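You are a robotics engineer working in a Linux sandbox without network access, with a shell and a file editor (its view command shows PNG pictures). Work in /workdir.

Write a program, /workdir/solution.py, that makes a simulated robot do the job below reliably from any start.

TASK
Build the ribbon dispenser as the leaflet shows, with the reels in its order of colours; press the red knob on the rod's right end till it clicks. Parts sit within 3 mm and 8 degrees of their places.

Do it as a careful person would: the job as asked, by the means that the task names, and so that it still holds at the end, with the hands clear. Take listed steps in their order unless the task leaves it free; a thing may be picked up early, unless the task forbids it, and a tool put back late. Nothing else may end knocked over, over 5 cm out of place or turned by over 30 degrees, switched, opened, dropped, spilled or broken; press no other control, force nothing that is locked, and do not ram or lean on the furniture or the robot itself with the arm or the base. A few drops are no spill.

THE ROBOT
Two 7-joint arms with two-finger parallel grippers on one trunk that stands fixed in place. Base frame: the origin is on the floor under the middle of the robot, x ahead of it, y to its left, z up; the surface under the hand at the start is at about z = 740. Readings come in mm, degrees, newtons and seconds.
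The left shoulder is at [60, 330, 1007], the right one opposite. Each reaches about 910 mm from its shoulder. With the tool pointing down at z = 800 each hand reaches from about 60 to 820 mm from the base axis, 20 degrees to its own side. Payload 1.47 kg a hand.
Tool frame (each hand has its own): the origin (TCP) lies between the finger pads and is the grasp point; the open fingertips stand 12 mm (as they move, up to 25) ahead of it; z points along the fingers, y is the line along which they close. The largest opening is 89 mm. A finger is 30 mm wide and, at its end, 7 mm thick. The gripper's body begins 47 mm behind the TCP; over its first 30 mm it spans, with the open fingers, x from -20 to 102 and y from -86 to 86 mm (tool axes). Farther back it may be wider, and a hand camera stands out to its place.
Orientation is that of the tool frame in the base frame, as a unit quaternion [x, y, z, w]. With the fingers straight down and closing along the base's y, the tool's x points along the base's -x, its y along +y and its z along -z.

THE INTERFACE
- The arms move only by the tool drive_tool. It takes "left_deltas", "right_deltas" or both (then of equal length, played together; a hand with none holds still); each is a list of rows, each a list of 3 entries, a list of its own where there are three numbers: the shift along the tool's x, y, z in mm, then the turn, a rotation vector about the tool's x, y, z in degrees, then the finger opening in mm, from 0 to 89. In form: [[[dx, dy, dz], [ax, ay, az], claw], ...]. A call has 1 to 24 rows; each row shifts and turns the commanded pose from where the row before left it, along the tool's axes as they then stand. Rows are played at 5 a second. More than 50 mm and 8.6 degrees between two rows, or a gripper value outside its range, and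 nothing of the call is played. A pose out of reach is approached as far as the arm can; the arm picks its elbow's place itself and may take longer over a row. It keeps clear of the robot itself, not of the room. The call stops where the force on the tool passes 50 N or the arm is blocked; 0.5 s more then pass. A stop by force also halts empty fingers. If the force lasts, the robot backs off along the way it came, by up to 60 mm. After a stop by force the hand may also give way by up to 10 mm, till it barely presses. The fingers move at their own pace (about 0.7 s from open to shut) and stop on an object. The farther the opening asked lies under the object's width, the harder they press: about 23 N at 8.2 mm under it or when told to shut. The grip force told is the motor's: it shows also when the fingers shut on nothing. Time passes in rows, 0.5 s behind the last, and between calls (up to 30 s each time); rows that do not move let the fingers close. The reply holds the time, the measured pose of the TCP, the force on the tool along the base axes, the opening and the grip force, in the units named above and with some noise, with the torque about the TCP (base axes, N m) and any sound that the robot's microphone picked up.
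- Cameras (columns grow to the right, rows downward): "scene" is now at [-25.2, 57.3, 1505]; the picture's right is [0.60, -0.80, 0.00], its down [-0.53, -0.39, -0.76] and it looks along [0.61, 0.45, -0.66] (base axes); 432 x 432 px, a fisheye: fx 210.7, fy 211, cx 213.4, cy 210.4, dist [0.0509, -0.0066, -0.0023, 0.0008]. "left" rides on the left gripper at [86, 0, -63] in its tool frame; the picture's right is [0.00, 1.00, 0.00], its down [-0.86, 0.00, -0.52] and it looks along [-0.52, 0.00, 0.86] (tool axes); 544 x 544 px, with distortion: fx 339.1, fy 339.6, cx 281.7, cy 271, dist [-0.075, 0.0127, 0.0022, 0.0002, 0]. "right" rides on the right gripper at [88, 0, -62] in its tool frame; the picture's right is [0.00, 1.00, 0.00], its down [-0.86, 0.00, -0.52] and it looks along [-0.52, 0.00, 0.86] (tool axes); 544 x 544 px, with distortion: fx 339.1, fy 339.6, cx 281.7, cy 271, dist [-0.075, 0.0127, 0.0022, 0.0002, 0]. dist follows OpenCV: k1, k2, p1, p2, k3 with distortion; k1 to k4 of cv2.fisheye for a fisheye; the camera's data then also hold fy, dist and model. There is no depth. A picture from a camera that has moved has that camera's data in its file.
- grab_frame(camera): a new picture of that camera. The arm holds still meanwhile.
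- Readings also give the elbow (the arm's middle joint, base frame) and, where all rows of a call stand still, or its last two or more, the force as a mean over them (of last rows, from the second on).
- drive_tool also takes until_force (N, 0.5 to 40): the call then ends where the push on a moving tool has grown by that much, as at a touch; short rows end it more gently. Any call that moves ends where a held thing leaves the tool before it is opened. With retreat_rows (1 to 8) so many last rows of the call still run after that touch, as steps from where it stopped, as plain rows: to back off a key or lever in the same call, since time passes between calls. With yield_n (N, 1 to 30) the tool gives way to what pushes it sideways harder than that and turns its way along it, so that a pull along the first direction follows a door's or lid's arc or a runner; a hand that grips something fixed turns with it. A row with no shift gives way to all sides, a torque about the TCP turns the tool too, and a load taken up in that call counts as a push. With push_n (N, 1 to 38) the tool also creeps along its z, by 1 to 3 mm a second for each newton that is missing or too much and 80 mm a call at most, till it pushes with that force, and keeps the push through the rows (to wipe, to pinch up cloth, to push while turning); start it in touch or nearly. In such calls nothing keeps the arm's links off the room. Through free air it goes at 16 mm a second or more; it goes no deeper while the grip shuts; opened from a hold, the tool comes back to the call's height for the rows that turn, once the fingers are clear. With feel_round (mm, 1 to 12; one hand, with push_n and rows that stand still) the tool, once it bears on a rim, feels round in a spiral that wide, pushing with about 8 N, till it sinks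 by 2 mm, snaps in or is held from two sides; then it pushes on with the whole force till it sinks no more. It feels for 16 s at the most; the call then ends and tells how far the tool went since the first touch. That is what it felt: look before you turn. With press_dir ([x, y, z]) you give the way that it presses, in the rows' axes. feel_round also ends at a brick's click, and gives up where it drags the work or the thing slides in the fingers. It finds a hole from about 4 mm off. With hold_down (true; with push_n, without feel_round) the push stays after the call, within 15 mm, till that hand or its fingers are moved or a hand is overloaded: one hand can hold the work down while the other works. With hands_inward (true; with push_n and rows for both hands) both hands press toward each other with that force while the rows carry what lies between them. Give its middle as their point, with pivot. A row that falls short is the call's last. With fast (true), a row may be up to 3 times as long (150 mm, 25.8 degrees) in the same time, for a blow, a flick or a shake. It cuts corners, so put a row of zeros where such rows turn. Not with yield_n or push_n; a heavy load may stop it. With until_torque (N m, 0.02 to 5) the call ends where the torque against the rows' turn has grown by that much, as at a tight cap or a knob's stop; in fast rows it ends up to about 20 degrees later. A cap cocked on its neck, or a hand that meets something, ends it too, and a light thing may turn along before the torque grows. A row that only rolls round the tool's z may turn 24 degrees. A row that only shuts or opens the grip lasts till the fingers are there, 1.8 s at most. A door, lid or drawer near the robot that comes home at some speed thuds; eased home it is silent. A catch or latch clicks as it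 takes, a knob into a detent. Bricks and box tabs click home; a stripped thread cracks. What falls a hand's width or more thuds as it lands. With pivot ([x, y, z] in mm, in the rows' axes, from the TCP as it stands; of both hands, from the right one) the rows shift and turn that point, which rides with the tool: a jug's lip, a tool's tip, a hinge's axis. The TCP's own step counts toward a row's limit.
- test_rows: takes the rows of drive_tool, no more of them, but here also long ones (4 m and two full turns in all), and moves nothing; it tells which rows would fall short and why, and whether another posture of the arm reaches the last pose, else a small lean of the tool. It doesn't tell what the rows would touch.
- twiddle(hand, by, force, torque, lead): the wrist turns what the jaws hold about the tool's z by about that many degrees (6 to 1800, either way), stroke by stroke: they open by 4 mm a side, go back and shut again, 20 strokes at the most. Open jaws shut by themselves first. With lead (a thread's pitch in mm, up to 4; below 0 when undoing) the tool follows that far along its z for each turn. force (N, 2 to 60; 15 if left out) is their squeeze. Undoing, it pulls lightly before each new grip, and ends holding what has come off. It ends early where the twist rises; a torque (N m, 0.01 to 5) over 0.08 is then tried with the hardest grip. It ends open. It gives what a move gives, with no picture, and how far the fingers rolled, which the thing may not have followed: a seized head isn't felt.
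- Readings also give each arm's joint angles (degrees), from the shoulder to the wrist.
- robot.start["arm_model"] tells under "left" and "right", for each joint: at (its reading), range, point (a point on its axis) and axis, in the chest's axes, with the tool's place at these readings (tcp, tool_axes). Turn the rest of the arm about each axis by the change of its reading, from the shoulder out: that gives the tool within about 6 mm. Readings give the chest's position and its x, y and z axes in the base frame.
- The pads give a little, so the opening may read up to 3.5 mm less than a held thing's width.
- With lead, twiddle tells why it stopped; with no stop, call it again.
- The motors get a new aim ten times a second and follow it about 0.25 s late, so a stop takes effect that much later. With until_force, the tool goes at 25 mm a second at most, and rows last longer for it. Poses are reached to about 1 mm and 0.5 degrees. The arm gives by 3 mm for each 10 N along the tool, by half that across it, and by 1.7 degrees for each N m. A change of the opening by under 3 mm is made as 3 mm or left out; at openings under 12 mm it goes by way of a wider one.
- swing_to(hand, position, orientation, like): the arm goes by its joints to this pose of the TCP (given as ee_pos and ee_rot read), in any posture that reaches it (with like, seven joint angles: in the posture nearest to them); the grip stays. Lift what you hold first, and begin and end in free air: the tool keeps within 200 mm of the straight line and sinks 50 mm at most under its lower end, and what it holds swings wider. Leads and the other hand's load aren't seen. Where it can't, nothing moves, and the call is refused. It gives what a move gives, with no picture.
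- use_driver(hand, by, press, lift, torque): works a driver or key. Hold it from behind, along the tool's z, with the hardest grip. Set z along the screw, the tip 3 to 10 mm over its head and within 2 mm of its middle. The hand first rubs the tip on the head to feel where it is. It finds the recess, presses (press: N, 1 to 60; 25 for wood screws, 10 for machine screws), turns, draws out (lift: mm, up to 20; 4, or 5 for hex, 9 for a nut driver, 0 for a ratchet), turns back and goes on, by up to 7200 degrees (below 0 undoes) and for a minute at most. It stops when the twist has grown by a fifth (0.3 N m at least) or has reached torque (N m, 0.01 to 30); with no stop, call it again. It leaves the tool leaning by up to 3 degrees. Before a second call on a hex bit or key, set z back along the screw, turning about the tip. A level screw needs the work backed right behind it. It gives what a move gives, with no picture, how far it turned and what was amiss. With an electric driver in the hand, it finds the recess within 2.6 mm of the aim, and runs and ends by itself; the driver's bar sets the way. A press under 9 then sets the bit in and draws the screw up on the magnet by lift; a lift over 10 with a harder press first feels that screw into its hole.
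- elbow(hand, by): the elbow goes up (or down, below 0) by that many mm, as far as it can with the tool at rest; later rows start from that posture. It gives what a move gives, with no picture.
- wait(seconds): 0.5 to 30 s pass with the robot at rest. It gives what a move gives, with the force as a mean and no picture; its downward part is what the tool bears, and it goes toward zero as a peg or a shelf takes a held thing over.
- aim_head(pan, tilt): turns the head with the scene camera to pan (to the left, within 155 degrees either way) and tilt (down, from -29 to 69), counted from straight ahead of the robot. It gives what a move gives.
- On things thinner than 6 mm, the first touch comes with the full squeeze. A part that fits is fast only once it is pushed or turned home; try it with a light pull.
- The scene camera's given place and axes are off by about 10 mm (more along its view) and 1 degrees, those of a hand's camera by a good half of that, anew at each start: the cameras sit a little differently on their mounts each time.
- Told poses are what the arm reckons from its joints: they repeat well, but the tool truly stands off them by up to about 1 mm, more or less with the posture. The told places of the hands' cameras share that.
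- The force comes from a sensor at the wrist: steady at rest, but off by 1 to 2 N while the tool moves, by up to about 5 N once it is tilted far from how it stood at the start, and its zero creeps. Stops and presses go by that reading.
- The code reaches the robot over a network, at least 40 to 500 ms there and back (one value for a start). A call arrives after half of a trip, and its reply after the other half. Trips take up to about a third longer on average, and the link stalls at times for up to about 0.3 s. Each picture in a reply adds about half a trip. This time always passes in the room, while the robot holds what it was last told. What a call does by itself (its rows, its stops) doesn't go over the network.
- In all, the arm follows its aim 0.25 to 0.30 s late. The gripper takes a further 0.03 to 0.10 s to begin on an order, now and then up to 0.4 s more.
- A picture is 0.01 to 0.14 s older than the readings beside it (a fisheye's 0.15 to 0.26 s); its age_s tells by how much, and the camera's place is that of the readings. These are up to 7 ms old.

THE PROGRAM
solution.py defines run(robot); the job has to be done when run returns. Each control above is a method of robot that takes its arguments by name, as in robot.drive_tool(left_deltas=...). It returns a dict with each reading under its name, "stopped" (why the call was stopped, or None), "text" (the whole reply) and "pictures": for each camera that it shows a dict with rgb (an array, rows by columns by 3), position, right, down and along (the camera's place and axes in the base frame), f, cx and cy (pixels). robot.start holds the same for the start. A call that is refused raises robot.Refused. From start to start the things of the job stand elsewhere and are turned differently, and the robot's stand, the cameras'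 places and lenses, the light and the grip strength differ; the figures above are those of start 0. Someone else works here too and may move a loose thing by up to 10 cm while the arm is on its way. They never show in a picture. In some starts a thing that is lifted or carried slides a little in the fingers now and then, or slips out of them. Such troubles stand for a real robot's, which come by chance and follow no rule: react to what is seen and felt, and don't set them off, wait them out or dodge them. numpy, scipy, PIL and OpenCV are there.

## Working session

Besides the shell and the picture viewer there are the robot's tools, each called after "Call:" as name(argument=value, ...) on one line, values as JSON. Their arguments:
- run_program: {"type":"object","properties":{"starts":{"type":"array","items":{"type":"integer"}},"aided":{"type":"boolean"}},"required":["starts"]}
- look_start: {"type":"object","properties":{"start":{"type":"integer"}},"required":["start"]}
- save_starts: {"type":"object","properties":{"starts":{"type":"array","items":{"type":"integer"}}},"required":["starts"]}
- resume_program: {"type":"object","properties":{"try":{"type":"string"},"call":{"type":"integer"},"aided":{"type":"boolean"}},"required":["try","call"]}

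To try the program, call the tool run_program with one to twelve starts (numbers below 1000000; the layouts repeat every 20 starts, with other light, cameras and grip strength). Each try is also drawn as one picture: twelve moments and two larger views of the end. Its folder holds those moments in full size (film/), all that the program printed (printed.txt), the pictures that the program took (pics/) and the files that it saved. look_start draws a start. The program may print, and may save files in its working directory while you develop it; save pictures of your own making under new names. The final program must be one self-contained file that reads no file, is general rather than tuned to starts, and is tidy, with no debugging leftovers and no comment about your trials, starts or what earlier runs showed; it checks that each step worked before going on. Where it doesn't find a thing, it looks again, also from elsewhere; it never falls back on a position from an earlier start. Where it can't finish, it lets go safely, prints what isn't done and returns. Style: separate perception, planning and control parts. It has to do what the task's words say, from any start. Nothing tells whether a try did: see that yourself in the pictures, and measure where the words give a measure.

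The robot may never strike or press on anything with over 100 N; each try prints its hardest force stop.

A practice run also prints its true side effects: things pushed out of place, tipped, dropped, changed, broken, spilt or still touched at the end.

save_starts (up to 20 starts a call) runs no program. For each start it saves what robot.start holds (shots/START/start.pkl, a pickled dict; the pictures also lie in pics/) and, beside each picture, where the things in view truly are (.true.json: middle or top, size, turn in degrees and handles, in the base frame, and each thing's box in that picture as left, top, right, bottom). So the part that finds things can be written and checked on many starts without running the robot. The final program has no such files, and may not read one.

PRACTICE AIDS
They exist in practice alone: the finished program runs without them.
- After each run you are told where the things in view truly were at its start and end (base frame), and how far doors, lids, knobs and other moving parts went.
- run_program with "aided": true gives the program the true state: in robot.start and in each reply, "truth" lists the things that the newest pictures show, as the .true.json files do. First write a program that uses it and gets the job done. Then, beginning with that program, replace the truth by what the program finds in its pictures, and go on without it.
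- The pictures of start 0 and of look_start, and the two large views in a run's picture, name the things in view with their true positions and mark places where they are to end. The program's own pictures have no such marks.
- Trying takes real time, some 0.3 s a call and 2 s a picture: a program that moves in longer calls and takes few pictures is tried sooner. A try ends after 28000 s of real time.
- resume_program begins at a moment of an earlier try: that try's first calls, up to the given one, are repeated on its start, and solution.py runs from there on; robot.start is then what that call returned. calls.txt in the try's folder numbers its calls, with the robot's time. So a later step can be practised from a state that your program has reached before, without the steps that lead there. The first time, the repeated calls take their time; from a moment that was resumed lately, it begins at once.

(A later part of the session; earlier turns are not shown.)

```bash
cd /workdir && cat src/b*.py src/c*.py
```

```text
# ---------------------------------------------------------------------------
# Models: the shapes of the things, and of the hand
# ---------------------------------------------------------------------------

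PITCH = 31.0          # from slot to slot on the board
SLOT_Y = 11.0         # the slots lie this far behind the board's middle
SLOT_FLOOR = 4.0
BOARD_TOP = 14.0
RIB_TOP = 21.0
AXLE_Z = 44.0         # the rod's height over the table
CHEEK_FACE = 80.5     # the cheeks' outer faces, from the board's middle
BAR_Y, BAR_Z = -31.0, 27.0
ROD_HALF = 96.5
ROD_NECK = -79.5      # where the rod's head meets its shaft
KNOB_HALF = 9.5
FINGER_HALF = 16.0    # half a finger's width


class Box:
    """A box between two corners, given in the frame pose."""

    def __init__(self, low, high, pose=np.eye(4)):
        self.low, self.high = np.minimum(low, high).astype(float), np.maximum(low, high).astype(float)
        self.pose = pose

    def at(self, pose, margin=0.0):
        return Box(self.low - margin, self.high + margin, pose @ self.pose)

    def gap(self, points):
        """How far the points are outside; below zero, inside."""
        local = carry(inverse(self.pose), points)
        over = np.maximum(self.low - local, local - self.high)
        return np.linalg.norm(np.maximum(over, 0.0), axis=-1) + np.minimum(over.max(axis=-1), 0.0)

    def crossing(self, points, eye):
        """Where the lines from the points to the eye enter and leave the box, and their ways."""
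        back = inverse(self.pose)
        points = carry(back, points)
        way = carry(back, eye) - points
        length = np.linalg.norm(way, axis=1)
        way = way / length[:, None] + 1e-9
        a, b = (self.low - points) / way, (self.high - points) / way
        enter = np.maximum(np.minimum(a, b).max(axis=1), 0.6)
        return enter, np.minimum(np.maximum(a, b).min(axis=1), length), way

    def hides(self, points, eye):
        enter, leave, _ = self.crossing(points, eye)
        return leave > enter

    def lattice(self, spacing):
        axes = [np.linspace(a, b, int(np.ceil((b - a) / spacing)) + 1) for a, b in zip(self.low, self.high)]
        return np.stack(np.meshgrid(*axes), axis=-1).reshape(-1, 3)

    def centreline(self):
        return carry(self.pose, np.linspace(0, 1, 25)[:, None] * [0, 0, self.high[2]])

    def skin(self, spacing):
        points = self.lattice(spacing)
        outside = (np.isclose(points, self.low) | np.isclose(points, self.high)).any(axis=1)
        return carry(self.pose, points[outside])


class Shape:
    """A rigid shape: its creases, its solid, boxes that enclose it, and its flanks if it is round about x."""

    def __init__(self, creases, solid, boxes, flanks=()):
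        self.solid, self.boxes, self.flanks = solid, boxes, flanks
        self.hull = Box(np.min([box.low for box in boxes], axis=0), np.max([box.high for box in boxes], axis=0))
        self.middle = (self.hull.low + self.hull.high) / 2
        samples = [self.sample(crease) for crease in creases]
        self.points, self.tangents = (np.vstack(column) for column in zip(*samples))
        lattice = self.hull.lattice(2.0)
        steps = np.vstack([np.eye(3), -np.eye(3)]) * 1.5
        deep = np.all([solid(*(lattice + step).T) & (self.hull.gap(lattice + step) < 0) for step in steps], axis=0)
        self.core = np.random.default_rng(0).permutation(lattice[deep])[:300]
        self.skin = np.vstack([box.skin(6.0) for box in boxes])

    @staticmethod
    def sample(line, spacing=2.0):
        line = np.asarray(line, float)
        legs = np.diff(line, axis=0)
        run = np.r_[0.0, np.cumsum(np.linalg.norm(legs, axis=1))]
        count = max(1, int(run[-1] / spacing))
        at = (np.arange(count) + 0.5) / count * run[-1]
        leg = np.searchsorted(run, at) - 1
        return line[leg] + unit(legs[leg]) * (at - run[leg])[:, None], unit(legs[leg])

    def edges(self, eye):
        """Points on the creases and on the outline seen from the eye, with their tangents."""
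        samples = [(self.points, self.tangents)]
        distance, side = np.hypot(eye[1], eye[2]), np.arctan2(eye[2], eye[1])
        for (x0, r0), (x1, r1) in self.flanks:
            share = (r0 + (r1 - r0) / (x1 - x0) * (eye[0] - x0)) / max(distance, 1e-6)
            if abs(share) < 1:
                for angle in side + np.arccos(share) * np.array([-1, 1]):
                    c, s = np.cos(angle), np.sin(angle)
                    samples.append(self.sample([(x0, r0 * c, r0 * s), (x1, r1 * c, r1 * s)]))
        return tuple(np.vstack(column) for column in zip(*samples))

    def hides(self, points, eye):
        enter, leave, way = self.hull.crossing(points, eye)
        hidden = leave > enter
        depth = enter[hidden, None] + (leave - enter)[hidden, None] * np.linspace(0.03, 0.99, 28) ** 1.4
        probes = points[hidden, None] + way[hidden, None] * depth[..., None]
        hidden[hidden] = self.solid(*np.moveaxis(probes, -1, 0)).any(axis=1)
        return hidden


def rectangle(x0, x1, y0, y1, z):
    corners = [(x0, y0, z), (x1, y0, z), (x1, y1, z), (x0, y1, z)]
    return [[corners[i - 1], corners[i]] for i in range(4)]


def circle(x, radius, z=0.0):
    angle = np.linspace(0, 2 * np.pi, 73)
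    return np.column_stack([np.full(73, x), radius * np.cos(angle), z + radius * np.sin(angle)])


def board_shape():
    """x runs from left to right, y to the back, z up from the table."""
    creases = rectangle(-92, 92, -45, 45, BOARD_TOP)
    for x in PITCH * (np.arange(6) - 2.5):
        creases += rectangle(x - 3.5, x + 3.5, SLOT_Y - 22.5, SLOT_Y + 22.5, BOARD_TOP)
    for x, side in itertools.product(PITCH * (np.arange(5) - 2), (-1, 1)):
        creases += rectangle(x - 11, x + 11, SLOT_Y + 16 * side, SLOT_Y + 22 * side, RIB_TOP)

    def solid(x, y, z):
        u, v = np.abs(x - PITCH * np.clip(np.round(x / PITCH), -2, 2)), np.abs(y - SLOT_Y)
        slot = (np.abs(u - PITCH / 2) < 3.6) & (v < 22.6)
        rib = (u < 10.9) & (v > 16.1) & (v < 21.9) & (z < RIB_TOP - 0.1)
        return (z < BOARD_TOP - 0.1) & (np.abs(x) < 91.9) & (np.abs(y) < 44.9) & ~slot | rib

    ribs = [Box([-73, SLOT_Y + 16 * side, BOARD_TOP], [73, SLOT_Y + 22 * side, RIB_TOP]) for side in (-1, 1)]
    return Shape(creases, solid, [Box([-92, -45, 0], [92, 45, BOARD_TOP])] + ribs)


def holder_shape(x, y, top, posts):
    def solid(a, b, c):
        return (np.abs(a) < x - 0.1) & (np.abs(b) < y - 0.1) & (c < top - 0.1)

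    return Shape(rectangle(-x, x, -y, y, top) + rectangle(-x, x, -y, y, 0.0), solid,
                 [Box([-x, -y, 0], [x, y, top])] + posts)


def plate_shape(arm):
    """A divider, or with its arm toward -y a cheek. x runs through it, z up from the middle of its foot."""
    first = np.arctan2(-26, 22) + np.arccos(14 / np.hypot(26, 22))
    angle = np.linspace(first, np.pi - first, 25)
    arc = np.column_stack([14 * np.cos(angle), 40 + 14 * np.sin(angle)])
    rest = [(-22, 14), (-22, 0)]
    boxes = [Box([-3, -22, 0], [3, 22, 24]), Box([-3, -19, 24], [3, 19, 36]), Box([-3, -15, 36], [3, 15, 54])]
    if arm:
        rest = [(-19.8, 21.7), (-29.5, 29.3), (-37.4, 29.3), (-37.4, 19), (-46.6, 19), (-46.6, 29.3),
                (-52, 29.3), (-52, 10.6), (-22, 10.6), (-22, 0)]
        boxes.append(Box([-3, -52, 10.6], [3, -19, 29.3]))
    corners = [arc[-1], *rest, (22, 0), (22, 14), arc[0]]
    creases = [[(-2.9, *corner), (2.9, *corner)] for corner in rest[1:] + [(22, 0)]]
    for x in (-2.9, 2.9):
        creases += [[(x, *a), (x, *b)] for a, b in zip(corners, corners[1:])]
        creases += [np.column_stack([np.full(len(arc), x), arc]), circle(x, 5, 40)]
    face = np.zeros((560, 760), np.uint8)
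    cv2.fillPoly(face, [np.round((np.vstack([arc, corners[1:-1]]) + [53, 1]) * 10).astype(np.int32)], 1)
    cv2.circle(face, (530, 410), 50, 0, -1)
    face = cv2.erode(face, np.ones((5, 5))) > 0

    def solid(x, y, z):
        row, column = np.clip(z * 10 + 10.5, 0, 559).astype(int), np.clip(y * 10 + 530.5, 0, 759).astype(int)
        return face[row, column] & (np.abs(x) < 2.8)

    return Shape(creases, solid, boxes)


def round_shape(profile, rings, flanks, boxes, bore=0.0):
    """A shape that is round about x; profile and rings are pairs of x and radius."""
    xs, radii = np.array(profile, float).T

    def solid(x, y, z):
        radius = np.hypot(y, z)
        return (radius < np.interp(x, xs, radii) - 0.12) & (radius >= bore) & (x > xs[0] + 0.1) & (x < xs[-1] - 0.1)

    return Shape([circle(*ring) for ring in rings], solid, [Box([a, -r, -r], [b, r, r]) for a, b, r in boxes], flanks)


def reel_shape():
    profile = [(-11, 28), (-9.5, 28), (-9.49, 26.5), (9.49, 26.5), (9.5, 28), (11, 28)]
    rings = [(x, r) for x in (-11, 11) for r in (28, 22, 12, 7)] + profile[2:4]
    shape = round_shape(profile, rings, [profile[2:4]], [(-11, 11, 28)], bore=7.1)
    shape.boxes = [Box([-11, -y, -z], [11, y, z]) for y, z in ((28, 10), (26, 20), (20, 26), (10, 28))]
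    shape.skin = np.vstack([circle(x, 28)[::3] for x in (-11, 0, 11)])
    return shape


def rod_shape():
    """The head lies toward -x."""
    profile = [(-96.5, 8), (-93.5, 11), (-81, 11), (ROD_NECK, 9.5), (ROD_NECK + 0.01, 4), (94, 4), (ROD_HALF, 2)]
    return round_shape(profile, profile, [profile[i:i + 2] for i in (0, 1, 4, 5)],
                       [(-ROD_HALF, ROD_NECK, 11), (ROD_NECK, ROD_HALF, 4)])


def knob_shape():
    """The bore opens toward -x."""
    profile = [(-KNOB_HALF, 9), (-7.5, 11), (6.5, 11), (KNOB_HALF, 8)]
    return round_shape(profile, profile + [(-KNOB_HALF, 5.2)], [profile[1:3], profile[2:4]],
                       [(-KNOB_HALF, KNOB_HALF, 11)])


def bar_shape():
    profile = [(-86.5, 6.5), (-83.5, 6.5), (-83.49, 3.8), (83.49, 3.8), (83.5, 6.5), (86.5, 6.5)]
    return round_shape(profile, profile[:2] + profile[4:], [profile[i:i + 2] for i in (0, 2, 4)],
                       [(-86.5, -83.5, 6.5), (-83.5, 83.5, 4), (83.5, 86.5, 6.5)])


def fingers_shape():
    """The dark outline that the open fingers show to their own camera, in the tool frame."""
    creases, boxes = [], []
    for side in (-1, 1):
        inner, outer = 45.2 * side, 52.1 * side
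        creases += [[(-16, inner, 7.7), (-16, inner, -21.9)], [(-12, inner, 11.7), (12, inner, 11.7)],
                    [(16, outer, 8.1), (16, outer, -3.9)], [(14, 47.2 * side, 12.3), (14, 50.7 * side, 12.3)]]
        boxes.append(Box([-16, inner, -30], [16, outer, 12.3]))
    return Shape(creases, lambda x, y, z: np.zeros(np.shape(x), bool), boxes)


SHAPES = {
    "board": board_shape(),
    "reel holder": holder_shape(128, 28, 8, [Box([-122, -24, 8], [122, 24, 15])]),
    "plate holder": holder_shape(112, 32, 14, []),
    "rod holder": holder_shape(75, 45, 8, [Box([x, y, 8], [x + 12, y + 18, 25]) for x in (-63, 51) for y in (-41, 23)]),
    "cheek": plate_shape(arm=True),
    "divider": plate_shape(arm=False),
    "reel": reel_shape(),
    "rod": rod_shape(),
    "knob": knob_shape(),
    "bar": bar_shape(),
    "fingers": fingers_shape(),
}

LEAFLET = Box([-214, -50, -90], [214, 310, 2])      # a leaflet and its stand: y runs up the sheet, z out of it
SPACING = {"board": PITCH, "reel holder": 54.0, "plate holder": 37.6}
# The seats of each holder: the kinds of part that a seat may hold, and the seat's place.
SEATS = {
    "reel holder": [(("reel",), shift(SPACING["reel holder"] * (i - 2), 0, 38)) for i in range(5)],
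    "plate holder": [(("divider", "cheek"), shift(SPACING["plate holder"] * (i - 2.5), 0, 4)) for i in range(6)],
    "rod holder": [(("rod",), shift(-2, 32, 24)), (("knob",), shift(0, 0, 19)), (("bar",), shift(0, -32, 24))],
}


def places():
    """Where the parts belong on the board: the slots and the bays from left to right, then rod, knob and bar."""
    return ([shift(PITCH * (i - 2.5), SLOT_Y, SLOT_FLOOR) for i in range(6)],
            [shift(PITCH * (i - 2), SLOT_Y, AXLE_Z) for i in range(5)],
            shift(-CHEEK_FACE - 1 - ROD_NECK, SLOT_Y, AXLE_Z), shift(CHEEK_FACE + KNOB_HALF + 1, SLOT_Y, AXLE_Z),
            shift(0, BAR_Y, BAR_Z))


SLOTS, BAYS, ROD_PLACE, KNOB_PLACE, BAR_PLACE = places()
ALL_PLACES = {"cheek": SLOTS[::5], "divider": SLOTS[1:5], "reel": BAYS, "rod": [ROD_PLACE], "knob": [KNOB_PLACE],
              "bar": [BAR_PLACE]}


def fingertip(opening):
    """How far the fingertips stand ahead of the TCP."""
    return np.sqrt(55.0 ** 2 - (opening / 2 - 8.9) ** 2) - 30.0


def hand_boxes(opening):
    """Boxes that enclose a hand, in its tool frame: first the fingers, last the camera and the wrist."""
    tip, half = fingertip(opening), opening / 2
    boxes = []
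    for y0, y1, z0, z1, x in ((half, half + 7.5, tip - 10, tip, FINGER_HALF),
                              (half, half + 12.5, tip - 42, tip - 10, FINGER_HALF),
                              (half - 6, half + 20, tip - 58, tip - 38, 18),
                              (0, max(50, half + 40), -80, tip - 54, 18)):
        boxes += [Box([-x, y0 * side, z0], [x, y1 * side, z1]) for side in (-1, 1)]
    return boxes + [Box([-38, -52, -165], [38, 52, -47]), Box([-66, -21, -136], [-38, 21, -84]),
                    Box([38, -26, -110], [106, 26, -47]), Box([-52, -52, -300], [52, 52, -165])]


# ---------------------------------------------------------------------------
# Perception, first half: pictures, and fitting shapes to their edges
# ---------------------------------------------------------------------------

HANDS = ("left", "right")
CAMERA_MOUNT = frame([86.5, 0.0, -62.8], [0, 1, 0], [-0.5165, 0.0, 0.8563])
WOOD = (160, 128, 90)


class Link:
    """A pose that a fit may change. It is expected at mean, give or take spread (three shifts, three turns)."""

    def __init__(self, pose=np.eye(4), spread=(0, 0, 0, 0, 0, 0)):
        self.pose, self.mean, self.spread = pose, pose, np.array(spread, float)

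    def strayed(self):
        return untwist(inverse(self.mean) @ self.pose)

    def nudge(self, step):
        self.pose = self.pose @ twist(step)


class Lens:
    """How a lens departs from its data: focal length (per cent), centre (pixels), distortion (per cent)."""

    def __init__(self):
        self.error, self.spread = np.zeros(4), np.array([0.3, 1.5, 1.5, 0.1])

    def strayed(self):
        return self.error

    def nudge(self, step):
        self.error = self.error + step


def pose_of(chain):
    return functools.reduce(np.matmul, [link.pose for link in chain])


class Thing:
    """A thing and its pose on its parent, which is another thing or a hand."""

    def __init__(self, kind, parent, pose, spread):
        self.kind, self.shape, self.colour = kind, SHAPES.get(kind), None
        self.put(parent, pose, spread)

    def put(self, parent, pose, spread):
        self.parent, self.link = parent, Link(pose, spread)

    def chain(self, tools):
        if self.parent in HANDS:
            return tools[self.parent] + [self.link]
        return (self.parent.chain(tools) if self.parent else []) + [self.link]

    def in_hand(self):
        return self.parent in HANDS or self.parent is not None and self.parent.in_hand()

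    def pose(self, tools=None):
        return pose_of(self.chain(tools))


def edge_field(image):
    """For each pixel the way of its edge as cosine and sine of twice the angle, scaled by how clear the edge is."""
    smooth = cv2.GaussianBlur(image.astype(np.float32), (0, 0), 0.8)
    gx, gy = (cv2.Sobel(smooth, cv2.CV_32F, *order, scale=0.125) for order in ((1, 0), (0, 1)))
    field = cv2.GaussianBlur(np.dstack([(gx * gx - gy * gy).sum(axis=2), 2 * (gx * gy).sum(axis=2)]), (0, 0), 0.8)
    return field / (np.linalg.norm(field, axis=2, keepdims=True) + 60.0)


def doubled(directions):
    x, y = np.moveaxis(directions, -1, 0)
    return np.stack([x * x - y * y, 2 * x * y], axis=-1)


def pick(image, pixels):
    """The image's values at an array of rows by columns of pixels."""
    return cv2.remap(image, pixels.astype(np.float32), None, cv2.INTER_LINEAR)


def hsv(rgb):
    return cv2.cvtColor(rgb.astype(np.float32) / 255, cv2.COLOR_RGB2HSV)


def balance(rgb):
    """The picture with its colour cast and exposure evened out by the wood that it shows."""
    hue, saturation, brightness = np.moveaxis(hsv(rgb[::4, ::4]), -1, 0)
    wood = rgb[::4, ::4][(hue > 20) & (hue < 52) & (saturation > 0.22) & (saturation < 0.7) & (brightness > 0.3)]
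    gain = np.array(WOOD) / np.median(wood, axis=0) if len(wood) > 300 else 1.0
    return np.clip(cv2.GaussianBlur(rgb, (0, 0), 0.6) * gain, 0, 255).astype(np.uint8)


class View:
    """A picture of a hand's camera, with the chains of links that lead to both tools as they then stood."""

    def __init__(self, picture, hand, mount, lens, tools, openings):
        self.picture, self.hand, self.lens, self.tools, self.openings = picture, hand, lens, tools, openings
        self.chain = tools[hand] + [mount]
        self.rgb = np.ascontiguousarray(picture["rgb"])
        self.light = cv2.GaussianBlur(self.rgb.astype(np.float32) ** 2 / 255, (0, 0), 0.6)
        self.field = edge_field(self.rgb)
        self.balanced = balance(self.rgb)

    @property
    def eye(self):
        return pose_of(self.chain)[:3, 3]

    def moved(self, tools, openings):
        """This view as it would be with the hands at other poses; good only for asking what it shows."""
        view = copy.copy(self)
        view.tools, view.openings = {hand: [Link(pose)] for hand, pose in tools.items()}, openings
        view.chain = view.tools[self.hand] + self.chain[-1:]
        return view

    def project(self, points, lens_step=0.0):
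        data, error = self.picture, self.lens.error + lens_step
        k1, k2, p1, p2, k3 = data["dist"]
        x, y, z = np.moveaxis(carry(inverse(pose_of(self.chain)), points), -1, 0)
        x, y = x / np.maximum(z, 1e-3), y / np.maximum(z, 1e-3)
        rr = np.minimum(x * x + y * y, 4.0)
        radial = 1 + rr * (k1 + error[3] / 100 + rr * (k2 + rr * k3))
        u = x * radial + 2 * p1 * x * y + p2 * (rr + 2 * x * x)
        v = y * radial + p1 * (rr + 2 * y * y) + 2 * p2 * x * y
        zoom = 1 + error[0] / 100
        pixels = np.stack([u * data["f"] * zoom + data["cx"] + error[1],
                           v * data["fy"] * zoom + data["cy"] + error[2]], axis=-1)
        return np.where(rr[..., None] < 4.0, pixels, -100.0)

    def shows(self, points, things=(), hands=HANDS):
        """Which points lie in the picture, with none of these things and hands before them."""
        pixels, eye = self.project(points), self.eye
        seen = np.all((pixels > 4) & (pixels < np.array(self.rgb.shape[1::-1]) - 5), axis=1)
        for hand in hands:
            boxes = hand_boxes(self.openings[hand])
            for box in boxes[:-2] if hand == self.hand else boxes:
                seen[seen] = ~box.at(pose_of(self.tools[hand]), 0.7).hides(points[seen], eye)
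        for thing in things:
            back = inverse(thing.pose(self.tools))
            seen[seen] = ~thing.shape.hides(carry(back, points[seen]), carry(back, eye))
        return seen

    def colours(self, points):
        """Hue (degrees), saturation and brightness (0 to 1) where the points appear."""
        return hsv(pick(self.balanced, self.project(points).reshape(-1, 1, 2)))[:, 0]

    def flatten(self, points):
        """The picture laid on a grid of points, and where on it something is seen."""
        coarse = points[::3, ::3]
        seen = self.shows(coarse.reshape(-1, 3)).reshape(coarse.shape[:2]).astype(np.uint8)
        seen = cv2.resize(cv2.erode(seen, np.ones((3, 3))), points.shape[1::-1], interpolation=cv2.INTER_NEAREST)
        return pick(self.balanced, self.project(points)), seen > 0


class Trace:
    """The edge points of a thing that a view ought to show."""

    def __init__(self, view, thing, others):
        self.view, self.thing, self.chain = view, thing, thing.chain(view.tools)
        pose = pose_of(self.chain)
        points, tangents = thing.shape.edges(carry(inverse(pose), view.eye))
        if thing.kind == "fingers":
            seen = view.shows(carry(pose, points), hands=()) & (thing.parent == view.hand)
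        else:
            seen = view.shows(carry(pose, points), {thing, *others})
        self.points, self.tangents = points[seen], tangents[seen]
        self.trust = np.ones(len(self.points))

    def project(self, poses=None):
        """The points in the base frame and in the picture, and the edges' normals there."""
        poses = pose_of(self.chain) if poses is None else poses
        points = carry_all(poses, self.points)
        pixels = self.view.project(points)
        along = unit(self.view.project(carry_all(poses, self.points + 0.2 * self.tangents)) - pixels)
        return points, pixels, along[..., ::-1] * [-1, 1]

    def measure(self, reach):
        """How far the picture's edges lie off the points along the normals, and how clear they are."""
        _, pixels, normals = self.project()
        steps = np.arange(-reach - 1, reach + 1.01, 0.5)
        line = pixels[:, None] + steps[None, :, None] * normals[:, None]
        along = (normals[:, ::-1] * [1, -1])[:, None]
        light = np.mean([pick(self.view.light, line + side * along) for side in (-1.2, 0, 1.2)], axis=0)
        slope = np.linalg.norm(light[:, 2:] - light[:, :-2], axis=2)
        shade = np.sqrt(255 * np.maximum(light, 0))
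        contrast = np.linalg.norm(shade[:, 2:] - shade[:, :-2], axis=2)
        peak = (slope[:, 1:-1] >= slope[:, :-2]) & (slope[:, 1:-1] > slope[:, 2:])
        merit = peak * slope[:, 1:-1] * np.exp(-2 * (steps[2:-2] / reach) ** 2)
        row, best = np.arange(len(pixels)), merit.argmax(axis=1) + 1
        before, top, after = slope[row, best - 1], slope[row, best], slope[row, best + 1]
        offset = steps[best + 1] + 0.25 * (before - after) / np.minimum(before - 2 * top + after, -1e-6)
        clear = np.clip((contrast[row, best] - 3) / 12, 0, 1) * peak.any(axis=1)
        return np.clip(offset, -reach, reach), clear * self.trust

    def support(self, poses=None):
        """How much edge of the right way the picture has under each point."""
        _, pixels, normals = self.project(poses)
        field = pick(self.view.field, pixels.reshape(-1, len(self.points), 2)).reshape(pixels.shape)
        return (field * doubled(normals)).sum(axis=-1)

    def jacobian(self, columns, width):
        points, pixels, normals = self.project()

        def rate(moved):
            return ((moved - pixels) * normals).sum(axis=1) / 0.1

        pull = np.column_stack([rate(self.view.project(points + 0.1 * axis)) for axis in np.eye(3)])
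        rows = np.zeros((len(points), width))
        for chain, sign in ((self.chain, 1), (self.view.chain, -1)):
            for depth, link in enumerate(chain):
                if link in columns:
                    pose = pose_of(chain[:depth + 1])
                    local = pull @ pose[:3, :3]
                    lever = np.radians(np.cross(carry(inverse(pose), points), local))
                    rows[:, columns[link]] += sign * np.hstack([local, lever])
        if self.view.lens in columns:
            rows[:, columns[self.view.lens]] = np.column_stack(
                [rate(self.view.project(points, 0.1 * axis)) for axis in np.eye(4)])
        return rows


def traces_of(views, things, others):
    """The traces of the things in the views. Edges that run close beside others are hardly trusted."""
    found = []
    for view in views:
        traces = [trace for trace in (Trace(view, thing, others) for thing in things) if len(trace.points) > 2]
        if not traces:
            continue
        _, pixels, normals = (np.vstack(column) for column in zip(*(trace.project() for trace in traces)))
        a, b = cKDTree(pixels).query_pairs(5, output_type="ndarray").T
        across = np.abs(((pixels[a] - pixels[b]) * normals[a]).sum(axis=1))
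        crowded = (np.abs((normals[a] * normals[b]).sum(axis=1)) > 0.95) & (across > 0.7) & (across < 3)
        trust = np.ones(len(pixels))
        trust[np.r_[a[crowded], b[crowded]]] = 0.1
        for trace, share in zip(traces, np.split(trust, np.cumsum([len(trace.points) for trace in traces]))):
            trace.trust = share
        found += traces
    return found


def fit(traces, free, reaches):
    """Changes the free links and lenses till the traces lie on the pictures' edges, seeking ever nearer."""
    if not traces:
        return
    free = list(dict.fromkeys(free))
    ends = np.cumsum([len(item.spread) for item in free])
    columns = {item: slice(end - len(item.spread), end) for item, end in zip(free, ends)}
    stiffness = 1 / np.maximum(np.concatenate([item.spread for item in free]), 1e-4) ** 2
    for reach in reaches:
        offset, clear = (np.concatenate(column) for column in zip(*(trace.measure(reach) for trace in traces)))
        rows = np.vstack([trace.jacobian(columns, ends[-1]) for trace in traces])
        strayed = np.concatenate([item.strayed() for item in free])
        step = np.zeros(ends[-1])
        for scale in reach / np.array([2.0, 3.0, 4.0, 4.0]):
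            weighted = rows.T * (clear / (1 + ((offset - rows @ step) / scale) ** 2) ** 2)
            step = np.linalg.solve(weighted @ rows + np.diag(stiffness), weighted @ offset - stiffness * strayed)
        for item in free:
            item.nudge(step[columns[item]])


def sweep(traces, link, spans, steps):
    """Sets the link to the pose on a grid about it (six spans and steps) where the traces have most support."""
    axes = [np.arange(-int(span / step), int(span / step) + 1) * step for span, step in zip(spans, steps)]
    sixes = np.array(list(itertools.product(*axes)), float)
    moves = twists(sixes)
    support = -0.01 * np.linalg.norm(sixes / np.maximum(spans, 1e-6), axis=1)
    total = sum(len(trace.points) for trace in traces)
    for trace in traces:
        few = copy.copy(trace)
        stride = max(1, total // 250)
        few.points, few.tangents = trace.points[::stride], trace.tangents[::stride]
        if link in trace.chain:
            pivot = pose_of(trace.chain[:trace.chain.index(link) + 1])
            poses = pivot @ moves @ inverse(pivot) @ pose_of(trace.chain)
        else:
            pivot = pose_of(trace.view.chain)
            poses = pivot @ np.linalg.inv(moves) @ inverse(pivot) @ pose_of(trace.chain)
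        support += few.support(poses).sum(axis=1) * stride / total
    link.nudge(sixes[support.argmax()])


def agreement(traces):
    """The share of the traces' points that lie on an edge of the picture."""
    hits = total = 0.0
    for trace in traces:
        offset, clear = trace.measure(2.5)
        hits += (np.minimum(clear * 2, trace.trust) * (np.abs(offset) < 0.8) * (trace.support() > 0.1)).sum()
        total += trace.trust.sum()
    return hits / (total + 10)
```

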